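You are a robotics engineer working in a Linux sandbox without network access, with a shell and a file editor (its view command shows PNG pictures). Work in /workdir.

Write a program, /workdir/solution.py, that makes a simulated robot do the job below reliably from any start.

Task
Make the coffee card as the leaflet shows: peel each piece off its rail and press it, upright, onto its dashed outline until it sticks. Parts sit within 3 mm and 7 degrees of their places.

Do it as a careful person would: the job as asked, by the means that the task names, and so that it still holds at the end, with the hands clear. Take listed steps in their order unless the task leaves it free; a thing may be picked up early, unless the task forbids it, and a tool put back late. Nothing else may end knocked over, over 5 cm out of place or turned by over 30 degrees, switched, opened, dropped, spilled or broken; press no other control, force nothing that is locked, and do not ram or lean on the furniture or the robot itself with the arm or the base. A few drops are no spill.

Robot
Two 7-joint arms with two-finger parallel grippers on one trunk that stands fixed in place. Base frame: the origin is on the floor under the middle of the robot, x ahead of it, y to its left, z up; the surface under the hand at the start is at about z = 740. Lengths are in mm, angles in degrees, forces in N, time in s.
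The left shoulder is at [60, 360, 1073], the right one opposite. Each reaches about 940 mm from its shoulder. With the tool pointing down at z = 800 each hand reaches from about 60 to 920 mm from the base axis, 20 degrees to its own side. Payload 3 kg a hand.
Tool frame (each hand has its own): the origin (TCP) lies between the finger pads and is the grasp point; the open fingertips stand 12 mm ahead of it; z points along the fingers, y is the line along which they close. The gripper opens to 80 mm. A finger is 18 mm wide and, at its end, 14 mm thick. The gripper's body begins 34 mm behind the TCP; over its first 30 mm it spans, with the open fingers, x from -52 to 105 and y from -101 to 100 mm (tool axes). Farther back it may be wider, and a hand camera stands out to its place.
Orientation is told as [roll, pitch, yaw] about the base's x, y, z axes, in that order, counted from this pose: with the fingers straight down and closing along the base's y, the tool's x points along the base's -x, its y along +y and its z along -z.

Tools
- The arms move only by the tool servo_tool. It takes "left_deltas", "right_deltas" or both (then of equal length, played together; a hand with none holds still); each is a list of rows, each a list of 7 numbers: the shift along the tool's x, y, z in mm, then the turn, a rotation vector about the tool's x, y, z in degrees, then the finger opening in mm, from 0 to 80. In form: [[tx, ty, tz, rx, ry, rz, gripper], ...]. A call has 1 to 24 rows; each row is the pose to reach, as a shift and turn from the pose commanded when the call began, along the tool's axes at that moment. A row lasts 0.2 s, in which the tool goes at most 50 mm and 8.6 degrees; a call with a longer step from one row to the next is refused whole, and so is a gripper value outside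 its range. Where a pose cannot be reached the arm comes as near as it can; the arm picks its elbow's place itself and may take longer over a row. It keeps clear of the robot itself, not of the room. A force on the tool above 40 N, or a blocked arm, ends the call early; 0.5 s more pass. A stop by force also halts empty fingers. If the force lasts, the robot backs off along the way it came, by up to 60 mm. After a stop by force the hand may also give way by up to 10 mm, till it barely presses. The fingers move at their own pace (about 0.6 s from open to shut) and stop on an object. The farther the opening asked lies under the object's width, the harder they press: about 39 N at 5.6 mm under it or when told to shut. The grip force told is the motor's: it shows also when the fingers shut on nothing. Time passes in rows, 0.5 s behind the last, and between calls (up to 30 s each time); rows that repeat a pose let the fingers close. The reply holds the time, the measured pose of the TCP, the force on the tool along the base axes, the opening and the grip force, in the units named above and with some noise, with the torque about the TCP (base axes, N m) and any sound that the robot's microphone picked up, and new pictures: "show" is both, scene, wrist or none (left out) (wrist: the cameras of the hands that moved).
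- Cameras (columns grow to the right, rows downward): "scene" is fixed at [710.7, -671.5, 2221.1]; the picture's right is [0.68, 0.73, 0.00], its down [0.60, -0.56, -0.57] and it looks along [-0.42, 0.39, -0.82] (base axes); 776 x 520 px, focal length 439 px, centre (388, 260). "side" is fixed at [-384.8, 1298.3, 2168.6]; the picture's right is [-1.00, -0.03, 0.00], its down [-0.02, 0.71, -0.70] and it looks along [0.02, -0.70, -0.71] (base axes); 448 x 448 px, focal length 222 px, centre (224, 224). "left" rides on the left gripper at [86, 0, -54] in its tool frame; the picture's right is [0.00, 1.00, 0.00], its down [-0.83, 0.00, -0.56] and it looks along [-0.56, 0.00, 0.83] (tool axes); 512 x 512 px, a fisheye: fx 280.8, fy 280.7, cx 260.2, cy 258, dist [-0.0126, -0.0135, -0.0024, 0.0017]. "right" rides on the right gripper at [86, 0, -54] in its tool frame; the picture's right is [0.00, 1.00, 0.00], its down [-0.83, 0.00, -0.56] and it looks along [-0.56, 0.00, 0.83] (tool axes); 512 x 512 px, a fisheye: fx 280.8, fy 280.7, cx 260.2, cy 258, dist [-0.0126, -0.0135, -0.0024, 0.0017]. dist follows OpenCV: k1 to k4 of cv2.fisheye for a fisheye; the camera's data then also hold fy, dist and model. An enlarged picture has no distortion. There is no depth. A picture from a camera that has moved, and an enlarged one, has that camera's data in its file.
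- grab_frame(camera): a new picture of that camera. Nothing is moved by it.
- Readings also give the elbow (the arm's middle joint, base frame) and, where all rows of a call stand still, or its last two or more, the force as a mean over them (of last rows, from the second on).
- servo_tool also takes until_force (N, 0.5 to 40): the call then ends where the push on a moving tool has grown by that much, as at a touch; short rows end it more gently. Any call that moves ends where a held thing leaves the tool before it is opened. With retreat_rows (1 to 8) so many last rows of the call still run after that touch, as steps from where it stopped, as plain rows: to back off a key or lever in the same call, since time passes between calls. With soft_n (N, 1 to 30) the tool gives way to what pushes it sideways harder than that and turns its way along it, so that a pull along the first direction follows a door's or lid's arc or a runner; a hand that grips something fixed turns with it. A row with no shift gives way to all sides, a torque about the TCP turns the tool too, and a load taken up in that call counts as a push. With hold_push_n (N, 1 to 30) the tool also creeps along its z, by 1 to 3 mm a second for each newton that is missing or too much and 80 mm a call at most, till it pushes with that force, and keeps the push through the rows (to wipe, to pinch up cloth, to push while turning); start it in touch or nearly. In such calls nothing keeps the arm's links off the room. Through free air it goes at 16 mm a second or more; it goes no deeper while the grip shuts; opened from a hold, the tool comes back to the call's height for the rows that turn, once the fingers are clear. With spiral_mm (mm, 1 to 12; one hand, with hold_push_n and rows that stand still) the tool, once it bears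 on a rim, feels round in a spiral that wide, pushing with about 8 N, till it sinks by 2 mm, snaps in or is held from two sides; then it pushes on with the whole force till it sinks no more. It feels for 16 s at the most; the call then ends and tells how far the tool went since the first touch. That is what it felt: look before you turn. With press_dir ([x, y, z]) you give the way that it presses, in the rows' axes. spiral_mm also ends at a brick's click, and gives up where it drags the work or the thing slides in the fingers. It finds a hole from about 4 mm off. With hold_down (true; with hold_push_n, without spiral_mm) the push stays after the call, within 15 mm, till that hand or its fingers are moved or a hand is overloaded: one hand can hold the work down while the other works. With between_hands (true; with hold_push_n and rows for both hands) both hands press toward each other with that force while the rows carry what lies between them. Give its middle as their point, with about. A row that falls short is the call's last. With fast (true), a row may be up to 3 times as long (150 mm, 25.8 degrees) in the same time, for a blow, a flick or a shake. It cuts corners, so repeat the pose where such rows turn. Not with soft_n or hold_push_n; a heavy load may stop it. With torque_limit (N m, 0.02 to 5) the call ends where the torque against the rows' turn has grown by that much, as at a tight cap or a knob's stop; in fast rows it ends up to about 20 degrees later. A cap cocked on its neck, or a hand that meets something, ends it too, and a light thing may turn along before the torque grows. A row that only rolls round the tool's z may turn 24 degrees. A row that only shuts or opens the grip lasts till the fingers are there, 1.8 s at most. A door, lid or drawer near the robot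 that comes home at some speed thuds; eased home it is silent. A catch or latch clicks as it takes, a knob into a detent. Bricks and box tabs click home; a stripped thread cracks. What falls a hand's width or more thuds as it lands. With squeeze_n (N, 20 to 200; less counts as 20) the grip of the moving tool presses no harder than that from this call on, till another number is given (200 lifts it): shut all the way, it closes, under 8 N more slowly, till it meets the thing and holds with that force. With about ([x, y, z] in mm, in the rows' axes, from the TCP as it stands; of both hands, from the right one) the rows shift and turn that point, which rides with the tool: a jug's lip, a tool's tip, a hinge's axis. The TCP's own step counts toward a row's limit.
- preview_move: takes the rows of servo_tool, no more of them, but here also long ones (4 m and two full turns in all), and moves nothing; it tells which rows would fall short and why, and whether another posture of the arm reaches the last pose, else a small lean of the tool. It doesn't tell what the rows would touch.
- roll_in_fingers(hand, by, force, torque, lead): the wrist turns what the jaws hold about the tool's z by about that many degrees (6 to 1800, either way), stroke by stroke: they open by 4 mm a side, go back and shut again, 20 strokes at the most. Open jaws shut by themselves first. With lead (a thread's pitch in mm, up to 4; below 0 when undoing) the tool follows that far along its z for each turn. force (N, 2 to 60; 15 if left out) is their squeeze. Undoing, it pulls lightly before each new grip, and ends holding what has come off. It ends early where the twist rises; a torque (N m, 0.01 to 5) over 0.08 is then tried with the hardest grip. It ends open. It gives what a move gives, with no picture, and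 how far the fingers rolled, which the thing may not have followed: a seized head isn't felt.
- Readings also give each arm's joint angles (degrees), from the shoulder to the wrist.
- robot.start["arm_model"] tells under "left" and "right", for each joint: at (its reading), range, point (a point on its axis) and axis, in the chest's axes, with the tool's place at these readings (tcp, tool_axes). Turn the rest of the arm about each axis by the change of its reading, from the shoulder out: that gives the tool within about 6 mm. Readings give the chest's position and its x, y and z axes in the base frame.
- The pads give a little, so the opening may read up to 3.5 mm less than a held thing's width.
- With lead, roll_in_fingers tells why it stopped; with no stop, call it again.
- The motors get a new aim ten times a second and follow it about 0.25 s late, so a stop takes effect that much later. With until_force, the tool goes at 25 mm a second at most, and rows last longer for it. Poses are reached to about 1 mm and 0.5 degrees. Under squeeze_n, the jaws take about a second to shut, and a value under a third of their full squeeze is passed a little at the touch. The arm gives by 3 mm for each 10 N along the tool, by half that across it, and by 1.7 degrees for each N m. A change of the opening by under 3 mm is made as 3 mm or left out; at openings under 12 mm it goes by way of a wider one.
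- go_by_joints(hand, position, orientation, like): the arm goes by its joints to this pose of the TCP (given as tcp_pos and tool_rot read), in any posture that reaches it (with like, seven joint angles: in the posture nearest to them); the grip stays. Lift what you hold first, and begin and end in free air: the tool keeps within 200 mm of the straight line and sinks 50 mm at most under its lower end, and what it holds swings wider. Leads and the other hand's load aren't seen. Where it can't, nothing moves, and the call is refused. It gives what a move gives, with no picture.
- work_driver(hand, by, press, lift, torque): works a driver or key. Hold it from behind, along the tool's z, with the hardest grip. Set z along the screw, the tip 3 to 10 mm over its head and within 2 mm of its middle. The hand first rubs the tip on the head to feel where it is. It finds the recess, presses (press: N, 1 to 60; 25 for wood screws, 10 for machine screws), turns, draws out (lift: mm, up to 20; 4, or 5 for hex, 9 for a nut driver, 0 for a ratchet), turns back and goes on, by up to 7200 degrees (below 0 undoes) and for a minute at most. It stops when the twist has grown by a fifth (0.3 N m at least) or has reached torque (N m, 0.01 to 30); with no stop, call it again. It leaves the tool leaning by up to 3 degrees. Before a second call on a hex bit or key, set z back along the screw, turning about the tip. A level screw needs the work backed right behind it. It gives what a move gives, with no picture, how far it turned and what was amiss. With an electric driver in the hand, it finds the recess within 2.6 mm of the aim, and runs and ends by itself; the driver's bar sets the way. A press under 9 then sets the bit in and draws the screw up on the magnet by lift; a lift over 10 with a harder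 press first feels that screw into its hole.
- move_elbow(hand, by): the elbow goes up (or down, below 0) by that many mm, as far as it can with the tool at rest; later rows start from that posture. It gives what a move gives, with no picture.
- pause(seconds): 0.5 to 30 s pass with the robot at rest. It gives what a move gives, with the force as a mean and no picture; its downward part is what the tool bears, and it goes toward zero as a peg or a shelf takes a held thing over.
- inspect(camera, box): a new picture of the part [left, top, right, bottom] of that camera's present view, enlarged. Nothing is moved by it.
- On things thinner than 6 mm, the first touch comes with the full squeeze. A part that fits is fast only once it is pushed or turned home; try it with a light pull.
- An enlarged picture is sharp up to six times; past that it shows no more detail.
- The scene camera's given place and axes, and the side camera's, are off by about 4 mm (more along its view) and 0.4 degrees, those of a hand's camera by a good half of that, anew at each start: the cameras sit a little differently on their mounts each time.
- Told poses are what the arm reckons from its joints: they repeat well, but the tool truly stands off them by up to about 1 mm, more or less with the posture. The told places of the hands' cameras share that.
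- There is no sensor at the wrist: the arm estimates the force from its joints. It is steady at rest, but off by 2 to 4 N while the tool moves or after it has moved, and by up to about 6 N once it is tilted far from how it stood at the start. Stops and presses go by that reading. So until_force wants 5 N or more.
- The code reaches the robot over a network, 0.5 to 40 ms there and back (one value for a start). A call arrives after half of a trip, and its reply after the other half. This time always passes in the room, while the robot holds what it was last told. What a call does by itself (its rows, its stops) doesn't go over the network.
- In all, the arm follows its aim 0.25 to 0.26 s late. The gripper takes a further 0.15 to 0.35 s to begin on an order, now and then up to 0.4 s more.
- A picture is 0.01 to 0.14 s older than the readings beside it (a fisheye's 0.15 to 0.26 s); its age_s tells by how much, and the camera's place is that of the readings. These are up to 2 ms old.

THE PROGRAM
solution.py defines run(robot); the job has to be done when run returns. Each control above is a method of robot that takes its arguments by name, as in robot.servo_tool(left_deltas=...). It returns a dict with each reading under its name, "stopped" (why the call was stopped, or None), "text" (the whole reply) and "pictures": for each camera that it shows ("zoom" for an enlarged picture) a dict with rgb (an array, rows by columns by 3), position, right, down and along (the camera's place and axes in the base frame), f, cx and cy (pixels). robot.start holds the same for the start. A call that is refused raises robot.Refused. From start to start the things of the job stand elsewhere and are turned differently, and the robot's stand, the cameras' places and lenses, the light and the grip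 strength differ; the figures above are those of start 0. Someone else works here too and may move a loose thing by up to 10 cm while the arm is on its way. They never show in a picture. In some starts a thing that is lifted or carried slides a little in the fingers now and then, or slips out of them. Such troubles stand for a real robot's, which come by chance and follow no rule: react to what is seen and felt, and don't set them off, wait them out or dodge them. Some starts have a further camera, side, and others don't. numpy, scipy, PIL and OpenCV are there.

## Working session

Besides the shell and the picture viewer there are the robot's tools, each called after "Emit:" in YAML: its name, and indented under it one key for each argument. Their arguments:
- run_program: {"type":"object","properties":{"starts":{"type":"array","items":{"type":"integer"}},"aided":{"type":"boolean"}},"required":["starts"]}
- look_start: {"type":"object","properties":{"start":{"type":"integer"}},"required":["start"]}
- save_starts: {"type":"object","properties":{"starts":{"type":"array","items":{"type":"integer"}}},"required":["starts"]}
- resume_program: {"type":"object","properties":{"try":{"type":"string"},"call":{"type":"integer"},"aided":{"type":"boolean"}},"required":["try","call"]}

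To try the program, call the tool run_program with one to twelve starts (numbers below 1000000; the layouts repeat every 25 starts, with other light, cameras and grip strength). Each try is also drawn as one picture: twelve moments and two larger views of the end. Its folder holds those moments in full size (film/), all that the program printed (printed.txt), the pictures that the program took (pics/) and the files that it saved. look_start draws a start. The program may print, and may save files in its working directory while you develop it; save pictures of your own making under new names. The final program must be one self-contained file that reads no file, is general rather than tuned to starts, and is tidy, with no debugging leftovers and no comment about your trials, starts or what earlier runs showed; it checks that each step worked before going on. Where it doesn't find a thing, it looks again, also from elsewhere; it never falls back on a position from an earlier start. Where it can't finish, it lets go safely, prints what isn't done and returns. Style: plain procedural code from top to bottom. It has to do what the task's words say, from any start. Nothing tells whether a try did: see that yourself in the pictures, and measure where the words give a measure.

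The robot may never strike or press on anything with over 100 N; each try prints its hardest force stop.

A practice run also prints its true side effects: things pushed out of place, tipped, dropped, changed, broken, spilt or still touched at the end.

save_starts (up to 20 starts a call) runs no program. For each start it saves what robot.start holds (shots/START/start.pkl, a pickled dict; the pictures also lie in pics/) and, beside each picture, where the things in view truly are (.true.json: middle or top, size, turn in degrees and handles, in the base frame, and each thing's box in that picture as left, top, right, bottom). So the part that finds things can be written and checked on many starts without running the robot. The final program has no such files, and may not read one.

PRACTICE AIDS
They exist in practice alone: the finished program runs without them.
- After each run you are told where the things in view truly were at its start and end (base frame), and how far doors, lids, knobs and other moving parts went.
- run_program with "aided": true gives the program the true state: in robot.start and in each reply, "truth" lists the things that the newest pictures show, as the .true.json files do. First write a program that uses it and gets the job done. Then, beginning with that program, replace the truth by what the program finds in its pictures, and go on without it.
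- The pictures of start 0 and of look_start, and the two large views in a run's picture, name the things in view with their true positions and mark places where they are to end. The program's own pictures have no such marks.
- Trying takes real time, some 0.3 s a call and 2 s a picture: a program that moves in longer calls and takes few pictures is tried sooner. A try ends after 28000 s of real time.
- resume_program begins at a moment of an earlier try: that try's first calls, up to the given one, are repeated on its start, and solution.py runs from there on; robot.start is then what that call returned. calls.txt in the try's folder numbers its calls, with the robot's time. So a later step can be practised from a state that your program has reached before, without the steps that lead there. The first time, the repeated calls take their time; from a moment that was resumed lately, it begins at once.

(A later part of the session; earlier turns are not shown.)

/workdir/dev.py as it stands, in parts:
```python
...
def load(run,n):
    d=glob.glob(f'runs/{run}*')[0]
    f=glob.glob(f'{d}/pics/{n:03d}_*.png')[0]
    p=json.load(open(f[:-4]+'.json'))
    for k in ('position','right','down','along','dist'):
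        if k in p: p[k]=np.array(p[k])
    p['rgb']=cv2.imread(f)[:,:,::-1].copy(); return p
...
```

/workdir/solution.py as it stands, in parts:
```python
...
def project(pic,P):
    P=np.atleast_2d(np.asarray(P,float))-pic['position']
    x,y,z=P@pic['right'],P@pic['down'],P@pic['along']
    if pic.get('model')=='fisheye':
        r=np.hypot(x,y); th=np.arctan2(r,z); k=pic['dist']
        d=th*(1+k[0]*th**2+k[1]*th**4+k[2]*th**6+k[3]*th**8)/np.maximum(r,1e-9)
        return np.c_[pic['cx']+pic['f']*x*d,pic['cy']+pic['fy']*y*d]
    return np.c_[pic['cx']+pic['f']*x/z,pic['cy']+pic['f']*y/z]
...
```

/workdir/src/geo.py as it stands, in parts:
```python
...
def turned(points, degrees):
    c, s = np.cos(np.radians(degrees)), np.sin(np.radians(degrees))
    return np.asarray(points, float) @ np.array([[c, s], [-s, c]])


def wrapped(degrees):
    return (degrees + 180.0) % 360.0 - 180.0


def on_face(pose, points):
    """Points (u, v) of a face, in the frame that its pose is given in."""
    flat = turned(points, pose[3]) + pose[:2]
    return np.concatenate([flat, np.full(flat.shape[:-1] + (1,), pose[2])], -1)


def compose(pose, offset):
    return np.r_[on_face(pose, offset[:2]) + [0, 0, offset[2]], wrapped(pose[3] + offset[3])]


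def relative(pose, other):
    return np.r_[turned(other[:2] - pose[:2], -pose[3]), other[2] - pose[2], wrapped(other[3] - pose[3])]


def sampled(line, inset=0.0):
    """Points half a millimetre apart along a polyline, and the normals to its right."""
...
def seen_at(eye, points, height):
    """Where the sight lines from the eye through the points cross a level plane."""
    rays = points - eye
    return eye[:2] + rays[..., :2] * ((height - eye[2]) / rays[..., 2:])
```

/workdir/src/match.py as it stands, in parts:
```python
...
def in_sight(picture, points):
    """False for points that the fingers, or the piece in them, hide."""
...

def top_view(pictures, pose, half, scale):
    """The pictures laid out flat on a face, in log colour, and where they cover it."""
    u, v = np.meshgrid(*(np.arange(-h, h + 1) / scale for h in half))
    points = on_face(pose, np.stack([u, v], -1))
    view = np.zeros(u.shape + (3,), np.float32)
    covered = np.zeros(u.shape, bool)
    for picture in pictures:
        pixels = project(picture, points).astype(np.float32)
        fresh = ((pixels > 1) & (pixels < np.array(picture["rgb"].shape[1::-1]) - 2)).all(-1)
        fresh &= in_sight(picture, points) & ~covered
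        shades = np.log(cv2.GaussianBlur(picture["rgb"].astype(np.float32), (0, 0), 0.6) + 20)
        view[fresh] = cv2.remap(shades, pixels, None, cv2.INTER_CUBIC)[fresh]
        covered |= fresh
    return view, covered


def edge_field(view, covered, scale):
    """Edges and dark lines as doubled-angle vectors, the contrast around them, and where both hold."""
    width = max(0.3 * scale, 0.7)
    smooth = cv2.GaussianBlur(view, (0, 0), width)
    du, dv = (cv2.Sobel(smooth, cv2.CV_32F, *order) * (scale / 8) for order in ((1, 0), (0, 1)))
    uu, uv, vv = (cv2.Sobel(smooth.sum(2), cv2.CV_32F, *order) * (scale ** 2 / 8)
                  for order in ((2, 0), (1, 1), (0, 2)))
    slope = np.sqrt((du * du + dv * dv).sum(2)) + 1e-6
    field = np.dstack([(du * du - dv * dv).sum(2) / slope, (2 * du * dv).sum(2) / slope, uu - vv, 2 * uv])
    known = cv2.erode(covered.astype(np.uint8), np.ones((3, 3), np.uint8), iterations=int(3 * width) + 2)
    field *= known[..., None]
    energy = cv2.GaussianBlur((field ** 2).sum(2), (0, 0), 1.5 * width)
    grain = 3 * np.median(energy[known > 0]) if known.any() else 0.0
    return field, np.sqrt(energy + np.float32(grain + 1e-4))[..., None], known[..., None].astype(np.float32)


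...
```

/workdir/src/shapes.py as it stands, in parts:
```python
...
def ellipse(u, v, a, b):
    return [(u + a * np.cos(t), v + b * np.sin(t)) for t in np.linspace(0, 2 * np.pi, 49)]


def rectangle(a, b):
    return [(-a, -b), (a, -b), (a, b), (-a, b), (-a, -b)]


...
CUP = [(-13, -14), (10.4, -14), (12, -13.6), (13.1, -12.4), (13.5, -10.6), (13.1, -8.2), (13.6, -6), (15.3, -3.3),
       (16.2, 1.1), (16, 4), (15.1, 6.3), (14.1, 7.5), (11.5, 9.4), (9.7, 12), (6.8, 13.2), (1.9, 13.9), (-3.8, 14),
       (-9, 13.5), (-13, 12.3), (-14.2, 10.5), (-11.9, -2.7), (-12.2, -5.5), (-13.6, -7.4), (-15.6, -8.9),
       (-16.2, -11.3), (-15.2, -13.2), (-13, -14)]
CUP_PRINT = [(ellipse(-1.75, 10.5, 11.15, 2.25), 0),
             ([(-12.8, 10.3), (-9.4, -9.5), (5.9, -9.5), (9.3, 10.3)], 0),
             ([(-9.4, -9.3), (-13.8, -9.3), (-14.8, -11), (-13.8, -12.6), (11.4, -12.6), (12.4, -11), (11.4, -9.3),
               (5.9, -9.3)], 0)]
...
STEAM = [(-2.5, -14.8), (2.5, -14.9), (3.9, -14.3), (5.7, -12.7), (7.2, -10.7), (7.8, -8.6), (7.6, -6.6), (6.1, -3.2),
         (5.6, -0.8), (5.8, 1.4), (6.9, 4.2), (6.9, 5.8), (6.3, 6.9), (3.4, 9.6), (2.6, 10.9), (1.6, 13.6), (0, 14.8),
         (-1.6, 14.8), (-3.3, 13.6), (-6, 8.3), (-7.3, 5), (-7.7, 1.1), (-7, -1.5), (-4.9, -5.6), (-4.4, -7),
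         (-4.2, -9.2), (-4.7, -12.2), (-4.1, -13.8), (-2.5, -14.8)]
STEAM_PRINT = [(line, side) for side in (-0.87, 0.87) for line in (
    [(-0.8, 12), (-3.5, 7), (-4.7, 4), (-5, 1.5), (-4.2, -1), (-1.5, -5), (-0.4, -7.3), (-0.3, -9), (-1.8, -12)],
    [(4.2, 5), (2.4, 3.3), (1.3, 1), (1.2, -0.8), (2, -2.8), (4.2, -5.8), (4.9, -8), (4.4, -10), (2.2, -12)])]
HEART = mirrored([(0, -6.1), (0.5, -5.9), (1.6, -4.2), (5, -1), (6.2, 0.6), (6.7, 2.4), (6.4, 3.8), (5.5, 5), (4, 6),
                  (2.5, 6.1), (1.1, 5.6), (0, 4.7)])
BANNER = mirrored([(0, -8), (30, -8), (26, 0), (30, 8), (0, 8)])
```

```bash
cd /workdir; cat > src/head.py <<'EOF'
"""Makes the coffee card: peels every piece off its rail and presses it onto its dashed outline."""
from types import SimpleNamespace

import cv2
import numpy as np
from scipy.ndimage import map_coordinates
from scipy.optimize import minimize
from scipy.spatial.transform import Rotation

EOF
cat >> src/shapes.py <<'EOF'


def kind(outline, thickness, tint, plain, across, marks=(), ink=1, symmetric=False):
    """tint: log of red and blue over green, found at the plain spots; across: axes to grip along."""
    outline = np.array(outline, float)
    return SimpleNamespace(outline=outline, half=np.abs(outline).max(0), thickness=thickness, tint=tint,
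                           plain=np.array(plain, float), across=across, marks=marks, ink=ink,
                           swing=90 if symmetric else 180)


def cup_kind(tint):
    return kind(CUP, 3, tint, [(-8, -6), (4, -6), (-9, 6), (6, 6), (-2, 6.5)], "v", CUP_PRINT)


def panel_kind(tint):
    return kind(rectangle(84, 28), 2, tint, [(u, v) for u in range(-80, 81, 10) for v in (-25, 24)], "v")


KINDS = {
    "card": kind(rectangle(89, 63.5), 1, (0.43, -0.27), [(u, v) for u in range(-86, 87, 4) for v in (-61, 61)], "",
                 ink=-1),
    "white panel": panel_kind((0.05, -0.06)),
    "tan panel": panel_kind((0.17, -0.27)),
    "yellow cup": cup_kind((0.27, -1.06)),
    "teal cup": cup_kind((-0.79, -0.12)),
    "red cup": cup_kind((1.07, -0.12)),
    "banner": kind(BANNER, 3, (0.43, 0.03), [(u, v) for u in (-20, 0, 20) for v in (-5.5, 5.5)], "v", symmetric=True),
    "oval": kind(ellipse(0, 0, 25, 13), 3, (0.4, -0.3), ellipse(0, 0, 21, 10), "v", symmetric=True),
    "steam": kind(STEAM, 3, (0.07, -0.11), [(0, 7), (1, 9), (-1.5, 3), (-1.5, -1), (2, -7)], "u", STEAM_PRINT),
    "heart": kind(HEART, 3, (0.1, -0.07), [(0, 0), (-3, 2.5), (3, 2.5)], "vu"),
}

# The leaflet's order: each piece, what it goes on, and the middle of its dashed outline there.
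LEAFLET = [
    ("white panel", "card", 0, -30.5), ("tan panel", "card", 0, 30.5),
    ("yellow cup", "white panel", 64.7, 5.5), ("teal cup", "white panel", 27.8, 5.5),
    ("red cup", "white panel", -65.1, 5.5),
    ("banner", "tan panel", -19.7, 11.5), ("oval", "white panel", -18.4, 5.5),
    ("steam", "tan panel", -66.6, -8.6), ("steam", "tan panel", 26.6, -8.6), ("steam", "tan panel", 63.6, -8.6),
    ("heart", "red cup", -1.8, -0.5), ("heart", "teal cup", -1.8, -0.5), ("heart", "yellow cup", -1.8, -0.5),
]
DASH_INSET = 0.8
TABLE_TOP = 740.0
BOARD = np.array([640.0, 280.0])
BOARD_HEIGHT = 11.0
RAIL_HEIGHT = 8.0

# The robot. PAD is the outline of an open finger's pad as its camera sees it: ahead, sideways and above the TCP.
PAD = np.array([(7.6, 47.9, 6.5), (-9.6, 47.9, 6.5), (-9.7, 49.2, 6.5), (-7.1, 50.3, -10.5), (-6.4, 39.9, -11),
                (-2.5, 40.3, -12), (0.6, 41.5, -12), (2.5, 40.3, -12), (5.9, 40.5, -12), (9.4, 40.6, -9.5),
                (9.7, 40.6, -6), (7.1, 41, -2), (9.9, 40.6, -1.5), (7.2, 39.5, 6.5), (7.6, 47.9, 6.5)])
SIDES = {"left": 1, "right": -1}
POINTING_DOWN = np.diag([-1.0, 1.0, -1.0])
CAMERA_AXES = ("right", "down", "along")
TIP = 12.4
REACH = 803.0
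WRIST = 170.0

HOVER = 25.0
PRESS_FORCE = 10.0
GOOD_FIT = 0.45
EOF
python3 - <<'EOF'
s=open('/workdir/src/match.py').read()
a=s.index('def top_view'); b=s.index('def edge_field')
s=s[:a]+'''def colours_at(pictures, points):
    """The colours of a grid of points, each from the first picture that shows it, and which are shown."""
    colours = np.zeros(points.shape, np.float32)
    shown = np.zeros(points.shape[:-1], bool)
    for picture in pictures:
        pixels = project(picture, points).astype(np.float32)
        fresh = ((pixels > 1) & (pixels < np.array(picture["rgb"].shape[1::-1]) - 2)).all(-1)
        fresh &= in_sight(picture, points) & ~shown
        smooth = cv2.GaussianBlur(picture["rgb"].astype(np.float32), (0, 0), 0.6)
        colours[fresh] = cv2.remap(smooth, pixels, None, cv2.INTER_CUBIC)[fresh].clip(0)
        shown |= fresh
    return colours, shown


def top_view(pictures, pose, half, scale):
    """The pictures laid out flat on a face, at scale pixels a millimetre and half pixels to each side."""
    u, v = np.meshgrid(*(np.arange(-h, h + 1) / scale for h in half))
    return colours_at(pictures, on_face(pose, np.stack([u, v], -1)))


'''+s[b:]
s=s.replace("smooth = cv2.GaussianBlur(view, (0, 0), width)","smooth = cv2.GaussianBlur(np.log(view + 50), (0, 0), width)")
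open('/workdir/src/match.py','w').write(s)
EOF
cat > src/things.py <<'EOF'
# ---------------------------------------------------------------- finding the pieces

def new_piece(name, parent=None, slot=(0, 0)):
    """slot: where it belongs on its parent; offset: where it was last seen there, once it is laid down."""
    piece = SimpleNamespace(name=name, kind=KINDS[name], parent=parent, children=[], offset=None, stuck=False,
                            slot=np.array([*slot, KINDS[name].thickness, 0.0]))
    if parent:
        parent.children.append(piece)
    return piece


def pose_on_card(job, piece):
    """Where the card, or a piece on it, is expected; for a piece not yet laid down, its outline."""
    if piece.parent is None:
        return np.array([job.card_pose[0], job.card_pose[1], job.mat + piece.kind.thickness, job.card_pose[3]])
    return compose(pose_on_card(job, piece.parent), piece.slot if piece.offset is None else piece.offset)


def strokes(line, inset=0.0, ink=0):
    points, normals = sampled(line, inset)
    return np.c_[points, np.zeros(len(points)), normals, np.full(len(points), ink)]


def model_of(piece, pose, eye, leave_out=None):
    """A piece's edges as the eye sees them, with its print, its free outlines and the pieces on it."""
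    rim = strokes(piece.kind.outline)
    facing = ((relative(pose, np.r_[eye, 0])[:2] - rim[:, :2]) * rim[:, 3:5]).sum(1) > 0.25 * (eye[2] - pose[2])
    parts = [rim, rim[facing] - [0, 0, piece.kind.thickness, 0, 0, 0]]
    parts += [strokes(line, inset) for line, inset in piece.kind.marks]
    for child in piece.children:
        if child is leave_out:
            continue
        if child.stuck:
            offset, part = child.offset, model_of(child, compose(pose, child.offset), eye, leave_out)
        else:
            offset, part = child.slot * [1, 1, 0, 1], strokes(child.kind.outline, DASH_INSET, piece.kind.ink)
        parts.append(np.c_[on_face(offset, part[:, :2]) + part[:, :3] * [0, 0, 1],
                           turned(part[:, 3:5], offset[3]), part[:, 5]])
    return np.vstack(parts)


def looks_like(pictures, piece, pose):
    """Whether the face has the piece's colour and stands out, which a mere dashed outline doesn't."""
    around = sampled(piece.kind.outline, -2.0)[0]
    shades = []
    for points in (piece.kind.plain, around):
        colours, shown = colours_at(pictures, on_face(pose, points)[None])
        if not shown.any():
            return False
        shades.append(np.log(colours[shown] + 20))
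    face = np.median(shades[0], 0)
    return (np.linalg.norm(face[[0, 2]] - face[1] - piece.kind.tint) < 0.4
            and np.percentile(np.linalg.norm(shades[1] - face, axis=1), 70) > 0.25)


def find(pictures, piece, guess, reach, swing, count=1, leave_out=None):
    """The good fits of a piece near the guess, as (score, pose), the best first."""
    fits = match(pictures, lambda pose, eye: model_of(piece, pose, eye, leave_out), guess, reach, swing, count)
    return [(score, pose) for score, pose in fits if score > GOOD_FIT and looks_like(pictures, piece, pose)]


def find_board(picture, height):
    """The pose of the green board in a wide picture, and whether all of it is in view."""
    under = np.array([*picture["position"][:2], height, 0.0])
    view, shown = top_view([picture], under, (300, 300), 0.5)
    red, green, blue = np.log(view + 20).transpose(2, 0, 1)
    mask = shown & (green - red > 0.17) & (green > blue - 0.05)
    mask = cv2.morphologyEx(mask.astype(np.uint8), cv2.MORPH_OPEN, np.ones((3, 3), np.uint8))
    blobs = cv2.findContours(mask, cv2.RETR_EXTERNAL, cv2.CHAIN_APPROX_SIMPLE)[0]
    if not blobs or max(map(cv2.contourArea, blobs)) < 2000:
        return None, False
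    middle, size, angle = cv2.minAreaRect(max(blobs, key=cv2.contourArea))
    angle += 90 * (size[0] < size[1])
    pose = compose(under, np.array([2 * (middle[0] - 300), 2 * (middle[1] - 300), 0, angle % 180 - 180]))
    return pose, np.abs(2 * np.sort(size)[::-1] - BOARD).max() < 40
EOF
cat > src/arms.py <<'EOF'
# ---------------------------------------------------------------- the arms
# A hand's pose is the point between its fingertips and its yaw; lean tips it away from its camera.

def tool_axes(angles):
    return Rotation.from_euler("xyz", angles, degrees=True).as_matrix() @ POINTING_DOWN


def tool(job, hand):
    return np.array(job.reading[hand + "_tcp_pos"], float), tool_axes(job.reading[hand + "_tool_rot"])


def hand_pose(job, hand):
    position, axes = tool(job, hand)
    return np.r_[position + TIP * axes[:, 2], np.degrees(np.arctan2(-axes[0, 1], axes[1, 1]))]


def raised(pose, by):
    return pose + [0, 0, by, 0]


def at_height(pose, height):
    return raised(pose, height - pose[2])


def sag(lean):
    """How far the lowest corner of a leaning fingertip lies under its middle."""
    return 5 * np.sin(np.radians(lean)) + 4 * (1 - np.cos(np.radians(lean)))


def play(job, hand, rows, **options):
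    """Runs rows of six numbers; False if the call was stopped."""
    rows = [[*map(float, row), float(job.opening[hand])] for row in rows]
    job.reading = job.robot.servo_tool(**{hand + "_deltas": rows}, **options)
    return not job.reading["stopped"]


def move(job, hand, pose, step=40.0, rest=1, **options):
    """Goes straight from the measured pose to this one, and stays there for some rows."""
    position, axes = tool(job, hand)
    goal = tool_axes([0, -job.lean[hand], pose[3]])
    shift = axes.T @ (pose[:3] - TIP * goal[:, 2] - position)
    turn = Rotation.from_matrix(axes.T @ goal).as_rotvec(degrees=True)
    count = min(int(max(np.linalg.norm(shift) / step, np.linalg.norm(turn) / 8)) + 1, 24 - rest)
    return play(job, hand, [np.r_[shift, turn] * min(k / count, 1) for k in range(1, count + rest + 1)], **options)


def settle(job, hand, pose):
    """Moves to a pose and works off what the joints' friction leaves over."""
    for _ in range(4):
        if not move(job, hand, pose, step=8.0, rest=0, until_force=8):
            return False
        error = hand_pose(job, hand) - pose
        if np.linalg.norm(error[:2]) < 0.45 and abs(error[2]) < 0.6:
            break
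    return True


def touch_down(job, hand, pose):
    """Goes down gently to the pose or until something is touched; True if it touched."""
    return not move(job, hand, pose, step=1.2, rest=0, until_force=5)


def set_fingers(job, hand, opening):
    job.opening[hand] = min(opening, 80.0)
    play(job, hand, np.zeros((2, 6)))


def lift_clear(job, hand):
    """Rises straight up to where the fingertips pass over everything on the board."""
    pose = hand_pose(job, hand)
    if pose[2] < job.mat + HOVER - 5:
        move(job, hand, at_height(pose, job.mat + HOVER + 5), step=10.0)


def park(job, hand):
    if hand not in job.parked:
        lift_clear(job, hand)
        job.lean[hand] = 0.0
        move(job, hand, np.array([*job.shoulder[hand][:2] + [400, 120 * SIDES[hand]], job.mat + 250, 0]))
        job.parked.add(hand)


def travel(job, hand, pose, lean, step=40.0):
    """Takes a hand to a pose above the board, with the other hand out of the way."""
    for other in SIDES.keys() - {hand}:
        park(job, other)
    job.parked.discard(hand)
    lift_clear(job, hand)
    job.lean[hand] = lean
    for _ in range(3):
        if not move(job, hand, pose, step):
            return False
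        if np.linalg.norm((hand_pose(job, hand) - pose)[:3]) < 3:
            return True
    return False


def ways_to_hold(job, poses, across):
    """The ways for one hand to have a piece at all these poses, as (cost, hand, yaw to the piece, lean)."""
    for hand, side in SIDES.items():
        for rank, axis in enumerate(across):
            for yaw in (0, 180) if axis == "v" else (90, -90):
                twist = max(abs(wrapped(pose[3] + yaw + 45 * side)) for pose in poses)
                for lean in (0, 5, 10, 15):
                    back = WRIST * np.sin(np.radians(lean))
                    spare = REACH - max(
                        np.linalg.norm(pose[:2] - turned([back, 0], pose[3] + yaw) - job.shoulder[hand][:2])
                        for pose in poses)
                    cost = lean + 4 * rank + max(twist - 60, 0) / 3 + max(12 - spare, 0) - spare / 100
                    if spare > 0:
                        yield cost, hand, yaw, lean


# ---------------------------------------------------------------- the hand cameras

def pad_model(eye):
    parts = []
    for outline in (PAD, PAD * [1, -1, 1]):
        for start, end in zip(outline[:-1], outline[1:]):
            along = np.diff(seen_at(eye, np.array([start, end]), 0.0), axis=0)[0]
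            count = int(2 * np.linalg.norm(along))
            parts.append(np.c_[np.linspace(start, end, count, endpoint=False),
                               np.tile([*turned(along, 90), 0], (count, 1))])
    return np.vstack(parts)


def calibrate(job, hand):
    """Works out where the hand's camera truly sits, from where it sees the pads of the open fingers."""
    picture = job.robot.grab_frame(camera=hand)["pictures"][hand]
    position, axes = tool(job, hand)
    mount = dict(picture, position=axes.T @ (picture["position"] - position),
                 **{axis: axes.T @ picture[axis] for axis in CAMERA_AXES})
    level = dict(mount, **{key: POINTING_DOWN @ mount[key] for key in ("position", *CAMERA_AXES)})
    fits = [match([level], lambda pose, eye: pad_model(eye), np.array([0, 0, height, 0]), 16, 0, free_height=True)[0]
            for height in np.arange(-9.0, 9.1, 1.5)]
    score, pads = max(fits, key=lambda fit: fit[0])
    job.mount[hand], job.mount_error[hand] = mount, POINTING_DOWN @ pads[:3]
    return score > GOOD_FIT


def take_picture(job, hand, points=None):
    """A picture from the hand's camera, enlarged around the points if there are any."""
    position, axes = tool(job, hand)
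    error = axes @ job.mount_error[hand]
    if points is None:
        picture = job.robot.grab_frame(camera=hand)["pictures"][hand]
    else:
        mount = job.mount[hand]
        pixels = project(dict(mount, position=position + axes @ mount["position"] - error,
                              **{axis: axes @ mount[axis] for axis in CAMERA_AXES}), points)
        size = min(mount["rgb"].shape[:2])
        low, high = pixels.min(0).clip(0, size), pixels.max(0).clip(0, size)
        half = max((high - low).max() / 2, size / 12)
        middle = ((low + high) / 2).clip(half, size - half)
        box = [int(edge) for edge in (*middle - half, *middle + half)]
        picture = job.robot.inspect(camera=hand, box=box)["pictures"]["zoom"]
    tips, gap = hand_pose(job, hand), job.reading[hand + "_finger_gap"] / 2 + 2
    blind = [(tips, (-13, gap), (1e4, 1e4)), (tips, (-13, -1e4), (1e4, -gap)), (tips, (100, -1e4), (1e4, 1e4))]
    return dict(picture, position=picture["position"] - error, blind=blind)


def corners(pose, half):
    return on_face(pose, rectangle(*half))
EOF
cat > src/job.py <<'EOF'
# ---------------------------------------------------------------- the job

def survey(job, hand):
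    """Looks over the whole board for the card and for every piece that isn't stuck on yet."""
    middle = job.board
    for elsewhere in ([0, 0], [0, 200], [0, -200], [-100, 0]):
        station = np.array([min(middle[0], 750) - 20 + elsewhere[0], middle[1] + elsewhere[1], job.mat + 310, 0])
        travel(job, hand, station, 0.0)
        board, whole = find_board(take_picture(job, hand), job.mat)
        if board is not None and not (whole and np.linalg.norm(board[:2] - station[:2]) < 70):
            middle = board
            travel(job, hand, np.array([min(board[0], 750) - 20, board[1], station[2], 0]), 0.0)
            board, whole = find_board(take_picture(job, hand), job.mat)
        if whole:
            break
    else:
        return False
    job.board = board
    pictures = [take_picture(job, hand, corners(compose(board, np.array([u, v, 0, 0]) * [*BOARD, 0, 0]),
                                                BOARD / [5.6, 3.6]))
                for u in (0, -1 / 3, 1 / 3) for v in (-1 / 4, 1 / 4)]
    card = find(pictures, job.card, raised(board, job.card.kind.thickness), 40, 4)
    if card:
        job.card_pose = card[0][1]
    for name in dict.fromkeys(piece.name for piece in job.pieces if not piece.stuck):
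        job.loose[name] = find_loose(job, pictures, name)
    return bool(card)


def find_loose(job, pictures, name):
    """The poses of the loose pieces of one kind: upright on their rails or, failing that, anywhere."""
    same = [piece for piece in job.pieces if piece.name == name]
    taken = [pose_on_card(job, piece) for piece in same if piece.stuck]
    piece, poses = same[-1], []
    for bottom, swing in ((RAIL_HEIGHT, 4), (2, 4), (2, piece.kind.swing)):
        if len(taken + poses) < len(same):
            guess = raised(job.board, bottom + piece.kind.thickness)
            for _, pose in find(pictures, piece, guess, BOARD / 2, swing, count=len(same) + 6):
                if all(np.linalg.norm((pose - other)[:2]) > 10 for other in taken + poses):
                    poses.append(pose)
    return poses[:len(same) - len(taken)]


def on_rail(job, piece, pose):
    return pose[2] - piece.kind.thickness - job.mat > RAIL_HEIGHT - 1.5


def choose(job, piece):
    """The best loose piece for this outline, strays first, and the hand, yaw and lean to take it with."""
    place = pose_on_card(job, piece)
    ways = [(cost + 100 * on_rail(job, piece, pose), index, hand, yaw, lean)
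            for index, pose in enumerate(job.loose[piece.name])
            for cost, hand, yaw, lean in ways_to_hold(job, [pose, place], piece.kind.across)]
    return min(ways)[1:] if ways else None


def holding(job, hand, width):
    return abs(job.reading[hand + "_finger_gap"] - width + 0.5) < 2.5 and job.reading[hand + "_grip_force"] > 5


def let_go(job, hand, width):
    set_fingers(job, hand, width + 6)
    move(job, hand, at_height(hand_pose(job, hand), job.mat + RAIL_HEIGHT + HOVER), step=8.0)


def pick_up(job, piece, pose, hand, yaw, lean):
    """Pinches the piece by its edges and peels it off. Gives its pose relative to the hand, or None."""
    thickness, width = piece.kind.thickness, 2 * piece.kind.half[1 if yaw % 180 == 0 else 0]
    grasp = np.array([0, 0, 0, yaw])
    job.opening[hand] = min(width + 10, 80)
    if not travel(job, hand, at_height(compose(pose, grasp), job.mat + RAIL_HEIGHT + HOVER), lean):
        return None
    picture = take_picture(job, hand, corners(pose, piece.kind.half + 15))
    fits = [fit for bottom in (RAIL_HEIGHT, 2)
            for fit in find([picture], piece, at_height(pose, job.mat + bottom + thickness), 13, 10)]
    if not fits:
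        return None
    pose = max(fits, key=lambda fit: fit[0])[1]

    job.opening[hand] = width + 6
    if not settle(job, hand, raised(compose(pose, grasp), 3 + sag(lean))):
        return None
    touched = touch_down(job, hand, at_height(compose(pose, grasp), job.mat - 6))
    floor, expected = hand_pose(job, hand)[2] - sag(lean), pose[2] - thickness
    bottom = floor + RAIL_HEIGHT if expected - floor > 5.5 else floor
    if not touched or bottom - expected > 2.2:
        return None
    if on_rail(job, piece, pose) and abs(bottom - expected) < 2.5:
        job.mat = bottom - RAIL_HEIGHT
    pose = np.r_[seen_at(picture["position"], pose[:3], bottom + thickness), bottom + thickness, pose[3]]

    settle(job, hand, at_height(compose(pose, grasp), max(bottom - 0.7, floor + sag(lean) + 0.2)))
    set_fingers(job, hand, width + 2)
    set_fingers(job, hand, width - 2)
    held = relative(hand_pose(job, hand), pose)
    if not holding(job, hand, width):
        return None
    move(job, hand, raised(hand_pose(job, hand), 5), step=1.5, rest=0)
    move(job, hand, at_height(hand_pose(job, hand), job.mat + RAIL_HEIGHT + HOVER), step=8.0, rest=0)
    return held if holding(job, hand, width) else None


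def around_outline(job, piece):
    """The corners of that part of the parent which is worth a look for this piece."""
    limit = piece.parent.kind.half + 8
    spots = (piece.slot[:2] + np.array(rectangle(*piece.kind.half + 45))).clip(-limit, limit)
    return on_face(pose_on_card(job, piece.parent), spots)


def find_parent(job, picture, piece, leave_out=None):
    fits = find([picture], piece.parent, pose_on_card(job, piece.parent), 7, 3, leave_out=leave_out)
    return fits[0][1] if fits else None


def lay_down(job, piece, held, hand, width):
    """Carries the piece low to its outline, lines it up by what the camera shows, and lets it go there."""
    lean = job.lean[hand]
    for _ in range(3):
        hover = raised(compose(pose_on_card(job, piece), relative(held, np.zeros(4))), HOVER)
        travel(job, hand, hover, lean, step=25.0)
        if not holding(job, hand, width):
            return False
        tips = hand_pose(job, hand)
        guess = compose(tips, held)
        picture = take_picture(job, hand, np.vstack([around_outline(job, piece), corners(guess, piece.kind.half + 6)]))
        fits = find([picture], piece, guess, 7, 15)
        if fits:
            held = relative(tips, fits[0][1])
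        picture["blind"].append((raised(compose(tips, held), -1.5), -piece.kind.half - 3, piece.kind.half + 3))
        parent = find_parent(job, picture, piece)
        if parent is not None:
            break
        survey(job, hand)
    else:
        return False

    goal = compose(compose(parent, piece.slot), relative(held, np.zeros(4)))
    goal = at_height(goal, max(goal[2], parent[2] + sag(lean)))
    move(job, hand, raised(goal, 9), step=8.0, rest=0)
    settle(job, hand, raised(goal, 3.5))
    if not holding(job, hand, width):
        return False
    touch_down(job, hand, raised(goal, -0.3))
    let_go(job, hand, width)
    return True


def check_place(job, piece, hand):
    """Measures how the piece lies on its parent. Gives its pose, or None if either isn't seen."""
    picture = take_picture(job, hand, np.vstack([around_outline(job, piece),
                                                 corners(pose_on_card(job, piece), piece.kind.half + 6)]))
    parent = find_parent(job, picture, piece, leave_out=piece)
    fits = [] if parent is None else find([picture], piece, compose(parent, piece.slot), 8, 15)
    piece.offset = relative(parent, fits[0][1]) if fits else None
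    return fits[0][1] if fits else None


def within(piece, distance, angle):
    if piece.offset is None:
        return False
    error = piece.offset - piece.slot
    return np.linalg.norm(error[:2]) < distance and abs(error[3]) < angle


def press(job, piece, pose, hand):
    """Presses the piece on with the shut fingertips, a long one at three spots. True if the force was felt."""
    yaw = hand_pose(job, hand)[3] - pose[3]
    spots = [compose(pose, np.array([u, 0, 0, yaw])) for u in ((0, -55, 55) if piece.kind.half[0] > 60 else (0,))]
    lean = job.lean[hand]
    set_fingers(job, hand, 0.0)
    for spot in spots:
        spot = raised(spot, sag(lean))
        if not (move(job, hand, raised(spot, 8), step=20.0, rest=0) and move(job, hand, raised(spot, 4), rest=2)):
            return False
        idle = job.reading[hand + "_ft_force"][2]
        if not touch_down(job, hand, raised(spot, -6)):
            return False
        inward = job.shoulder[hand][:2] - spot[:2]
        push = np.array([*inward / np.linalg.norm(inward) * 0.2, -1, 0])
        for depth in (4.5, 2, 2):
            move(job, hand, hand_pose(job, hand) + depth * push, step=1.2, rest=5)
            if job.reading[hand + "_ft_force"][2] - idle > PRESS_FORCE:
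                break
        else:
            return False
        move(job, hand, raised(hand_pose(job, hand), 14), step=4.0, rest=0)
    return True


def add_piece(job, piece):
    """Takes one piece from wherever it lies to its outline and sticks it on; tries anew where a step fails."""
    hand = "left"
    for attempt in range(8):
        way = choose(job, piece)
        if way:
            index, hand, yaw, lean = way
            width = 2 * piece.kind.half[1 if yaw % 180 == 0 else 0]
            held = pick_up(job, piece, job.loose[piece.name].pop(index), hand, yaw, lean)
            if held is not None and lay_down(job, piece, held, hand, width):
                pose = check_place(job, piece, hand)
                if within(piece, 1.5 + 0.2 * attempt, 4) and press(job, piece, pose, hand):
                    job.opening[hand] = width + 10
                    move(job, hand, at_height(hand_pose(job, hand), pose[2] + HOVER) * [0, 0, 1, 1] + pose * [1, 1, 0, 0], step=20.0, rest=3)
                    pose = check_place(job, piece, hand)
                    if within(piece, 2.5, 6):
                        piece.stuck = True
                        return True
                piece.offset = None
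                if pose is not None:
                    job.loose[piece.name].append(pose)
                    continue
            else:
                let_go(job, hand, width)
        survey(job, hand)
    return False


def run(robot):
    start = robot.start
    card = new_piece("card")
    pieces = []
    for name, onto, u, v in LEAFLET:
        pieces.append(new_piece(name, next(piece for piece in [card, *pieces] if piece.name == onto), (u, v)))
    shoulder = {hand: np.array(start["chest position"])
                + np.array(start["arm_model"][hand]["point"][0]) @ np.array(start["chest axes"]) for hand in SIDES}
    between_hands = (np.array(start["left_tcp_pos"]) + start["right_tcp_pos"]) / 2
    job = SimpleNamespace(robot=robot, reading=start, shoulder=shoulder, card=card, pieces=pieces, card_pose=None,
                          loose={}, mat=TABLE_TOP + BOARD_HEIGHT, board=between_hands + [150, 0, 0], parked=set(),
                          opening=dict.fromkeys(SIDES, 80.0), lean=dict.fromkeys(SIDES, 0.0), mount={}, mount_error={})
    try:
        for hand in SIDES:
            if not calibrate(job, hand):
                park(job, hand)
                calibrate(job, hand)
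        if survey(job, "left") or survey(job, "right"):
            for piece in pieces:
                if not add_piece(job, piece):
                    break
    except robot.Refused as refusal:
        print("The robot refused a move:", refusal)
    for hand in SIDES:
        park(job, hand)
    for piece in pieces:
        if not piece.stuck:
            print(f"Not done: the {piece.name} isn't stuck on the {piece.parent.name}.")
EOF
cat > src/devtail.py <<'EOF'


# ======================= development only
import time as _time
_log = []
_J = [None]
def L(*a):
    t = _J[0].reading.get('clock', 0) if _J[0] else 0
    _log.append('%6.1f ' % t + ' '.join(str(np.round(x, 2).tolist()) if isinstance(x, (np.ndarray, float, np.floating)) else str(x) for x in a))
    open('log.txt', 'a').write(_log[-1] + '\n')
_npic = [0]
_match = match
def match(pictures, model_at, guess, reach, swing, count=1, free_height=False):
    t = _time.process_time(); r = _match(pictures, model_at, guess, reach, swing, count, free_height)
    if not free_height: L('      match', [round(float(f[0]), 2) for f in r], r[0][1], 'guess', guess, 't %.1f' % (_time.process_time() - t))
    return r
_find = find
def find(pictures, piece, guess, reach, swing, count=1, leave_out=None):
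    r = _find(pictures, piece, guess, reach, swing, count, leave_out)
    L('    find', piece.name, 'pic', _npic[0], [(round(float(s), 2), np.round(p, 1).tolist()) for s, p in r])
    return r
_take = take_picture
def take_picture(job, hand, points=None):
    p = _take(job, hand, points); _npic[0] += 1
    import pickle
    pickle.dump({k: v for k, v in p.items() if k != 'rgb'}, open('p%03d.pkl' % _npic[0], 'wb'))
    return p
_play = play
def play(job, hand, rows, **o):
    _J[0] = job
    ok = _play(job, hand, rows, **o); r = job.reading
    L('        ', hand[0], len(rows), hand_pose(job, hand), 'rot', r[hand + '_tool_rot'][:2], 'F', r[hand + '_ft_force'], 'gap', r[hand + '_finger_gap'], r[hand + '_grip_force'], (r['stopped'] or '')[:90], ('SOUND ' + str(r['sound'])) if r.get('sound') else '')
    return ok
_move = move
def move(job, hand, pose, step=40.0, rest=1, **o):
    L('       >', pose); return _move(job, hand, pose, step, rest, **o)
_sum = []
def _wrap(name, show):
    f = globals()[name]
    def g(*a, **k):
        _J[0] = a[0]; L(' ', name, '...'); r = f(*a, **k); L(' ', name, '=>', *show(a, r)); return r
    globals()[name] = g
def _ev(s): _sum.append(s); return s
_wrap('calibrate', lambda a, r: (r, a[0].mount_error[a[1]]))
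_wrap('survey', lambda a, r: (r, _ev('S' if r else 'S!'), a[0].board, {k: len(v) for k, v in a[0].loose.items()}))
_wrap('choose', lambda a, r: (_ev('\n' + a[1].name + ' ' + (('%s/%d/%d' % (r[1][0], r[2], r[3])) if r else 'NONE')),))
_wrap('pick_up', lambda a, r: (r, 'mat', a[0].mat, _ev('PICKFAIL') if r is None else ''))
_wrap('lay_down', lambda a, r: (r, _ev('LAYFAIL') if not r else ''))
_wrap('check_place', lambda a, r: (r, _ev('UNSEEN' if r is None else '%.1f,%.1f,%.1f' % tuple((a[1].offset - a[1].slot)[[0, 1, 3]]))))
_wrap('press', lambda a, r: (r, _ev('P' if r else 'PRESSFAIL')))
_run = run
def run(robot):
    t = _time.time()
    try: _run(robot)
    finally:
        s = ' '.join(_sum); open('sum.txt', 'w').write(s); L('END real', _time.time() - t)
        print(s.replace('\n', '| ')[-1500:] if VERBOSE else ' '.join(x.strip() for x in _sum if 'FAIL' in x or 'UNSEEN' in x or 'NONE' in x or x[0] == 'S'))
VERBOSE = True
EOF
cat > build.sh <<'EOF'
cd /workdir
python3 - "$@" <<'PY'
import sys
parts=['head','shapes','geo','match','things','arms','job']
s='\n\n\n'.join(open(f'src/{p}.py').read().strip('\n') for p in parts)+'\n'
open('main.py','w').write(s)
for x in sys.argv[1:]: s+=open(f'src/{x}.py').read()
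open('solution.py','w').write(s)
PY
python3 -c "import solution"
EOF
sh build.sh devtail
cat > t13.py <<'EOF'
from main import *
import pickle,time
np.set_printoptions(suppress=True,precision=2,linewidth=150)
out=[];t=time.time()
for s in range(45):
    d=pickle.load(open(f'shots/{s}/start.pkl','rb'))
    job=SimpleNamespace(reading=d,robot=SimpleNamespace(grab_frame=lambda camera:d),mount={},mount_error={})
    for h in SIDES:
        import main
        sc=[]; m=main.match
        def mm(*a,**k): r=m(*a,**k); sc.append(r[0][0]); return r
        main.match=mm; calibrate(job,h); main.match=m
        out.append([max(sc),*job.mount_error[h]])
out=np.array(out); print(out.mean(0),out.std(0),out[:,0].min(),(time.time()-t)/90)
R=pickle.load(open('my/padP.pkl','rb'))[1]; dd=out[:,1:]*[-1,1,-1]-R[:,1:4]; print(dd.mean(0),dd.std(0),np.abs(dd).max(0))
EOF
python3 t13.py
```

```text
[ 0.78  0.02 -0.11 -0.06] [0.02 2.09 1.46 2.75] 0.733929897625007 1.7170644071367052
[-0.02 -0.    0.06] [0.02 0.02 0.03] [0.07 0.06 0.12]
```

Emit:
run_program:
  starts: [0]

```text
start 0: the program ran to its end; ended at 389 s after 229 calls; force stops 0; side effects: none; picture: runs/015_start0/film.png
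truly, at the start (base frame, mm): tan ribbed panel middle [680.0, 285.0, 760.0], turned -90.0 degrees; white lower panel middle [585.0, 285.0, 760.0], turned -90.0 degrees; red cup cutout middle [595.0, -165.0, 761.0], turned -90.0 degrees; steam cutout middle [680.0, -166.0, 761.0], turned -90.0 degrees; teal cup cutout middle [595.0, -220.0, 761.0], turned -90.0 degrees; steam cutout middle [680.0, -221.0, 761.0], turned -90.0 degrees; yellow cup cutout middle [595.0, -110.0, 761.0], turned -90.0 degrees; steam cutout middle [680.0, -111.0, 761.0], turned -90.0 degrees; oval coffee label middle [770.0, 330.0, 761.0], turned -90.0 degrees; pink greeting banner middle [770.0, 240.0, 761.0], turned -90.0 degrees; large brown card middle [680.0, 60.0, 751.0], turned -90.0 degrees; green project board middle [680.0, 60.0, 749.0], turned -90.0 degrees
truly, at the end (base frame, mm): tan ribbed panel middle [707.0, 63.0, 753.0], turned -90.0 degrees; white lower panel middle [650.0, 62.0, 753.0], turned -90.0 degrees; red cup cutout middle [596.0, -165.0, 761.0], turned -90.0 degrees; steam cutout middle [680.0, -166.0, 761.0], turned -90.0 degrees; small heart cutout middle [760.0, -165.0, 761.0], turned -90.0 degrees; teal cup cutout middle [596.0, -220.0, 761.0], turned -90.0 degrees; steam cutout middle [680.0, -221.0, 761.0], turned -90.0 degrees; small heart cutout middle [761.0, -220.0, 761.0], turned -90.0 degrees; yellow cup cutout middle [595.0, -110.0, 761.0], turned -90.0 degrees; steam cutout middle [680.0, -111.0, 761.0], turned -90.0 degrees; small heart cutout middle [760.0, -110.0, 761.0], turned -90.0 degrees; oval coffee label middle [770.0, 330.0, 761.0], turned -90.0 degrees; pink greeting banner middle [770.0, 240.0, 761.0], turned -90.0 degrees
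Not done: the tan panel isn't stuck on the card.
Not done: the yellow cup isn't stuck on the white panel.
Not done: the teal cup isn't stuck on the white panel.
Not done: the red cup isn't stuck on the white panel.
Not done: the banner isn't stuck on the tan panel.
Not done: the oval isn't stuck on the white panel.
Not done: the steam isn't stuck on the tan panel.
Not done: the steam isn't stuck on the tan panel.
Not done: the steam isn't stuck on the tan panel.
Not done: the heart isn't stuck on the red cup.
Not done: the heart isn't stuck on the teal cup.
Not done: the heart isn't stuck on the yellow cup.
S | white panel l/0/0 PICKFAIL S | white panel l/0/0 -1.1,0.8,0.1 P -1.1,0.8,0.1 | tan panel l/0/0 -1.3,-1.6,0.2 | tan panel l/0/0 PICKFAIL S | tan panel l/0/0 PICKFAIL S | tan panel l/0/0 PICKFAIL S | tan panel l/0/0 PICKFAIL S | tan panel l/0/0 PICKFAIL S | tan panel l/0/0 PICKFAIL S | tan panel l/0/0 PICKFAIL S
```

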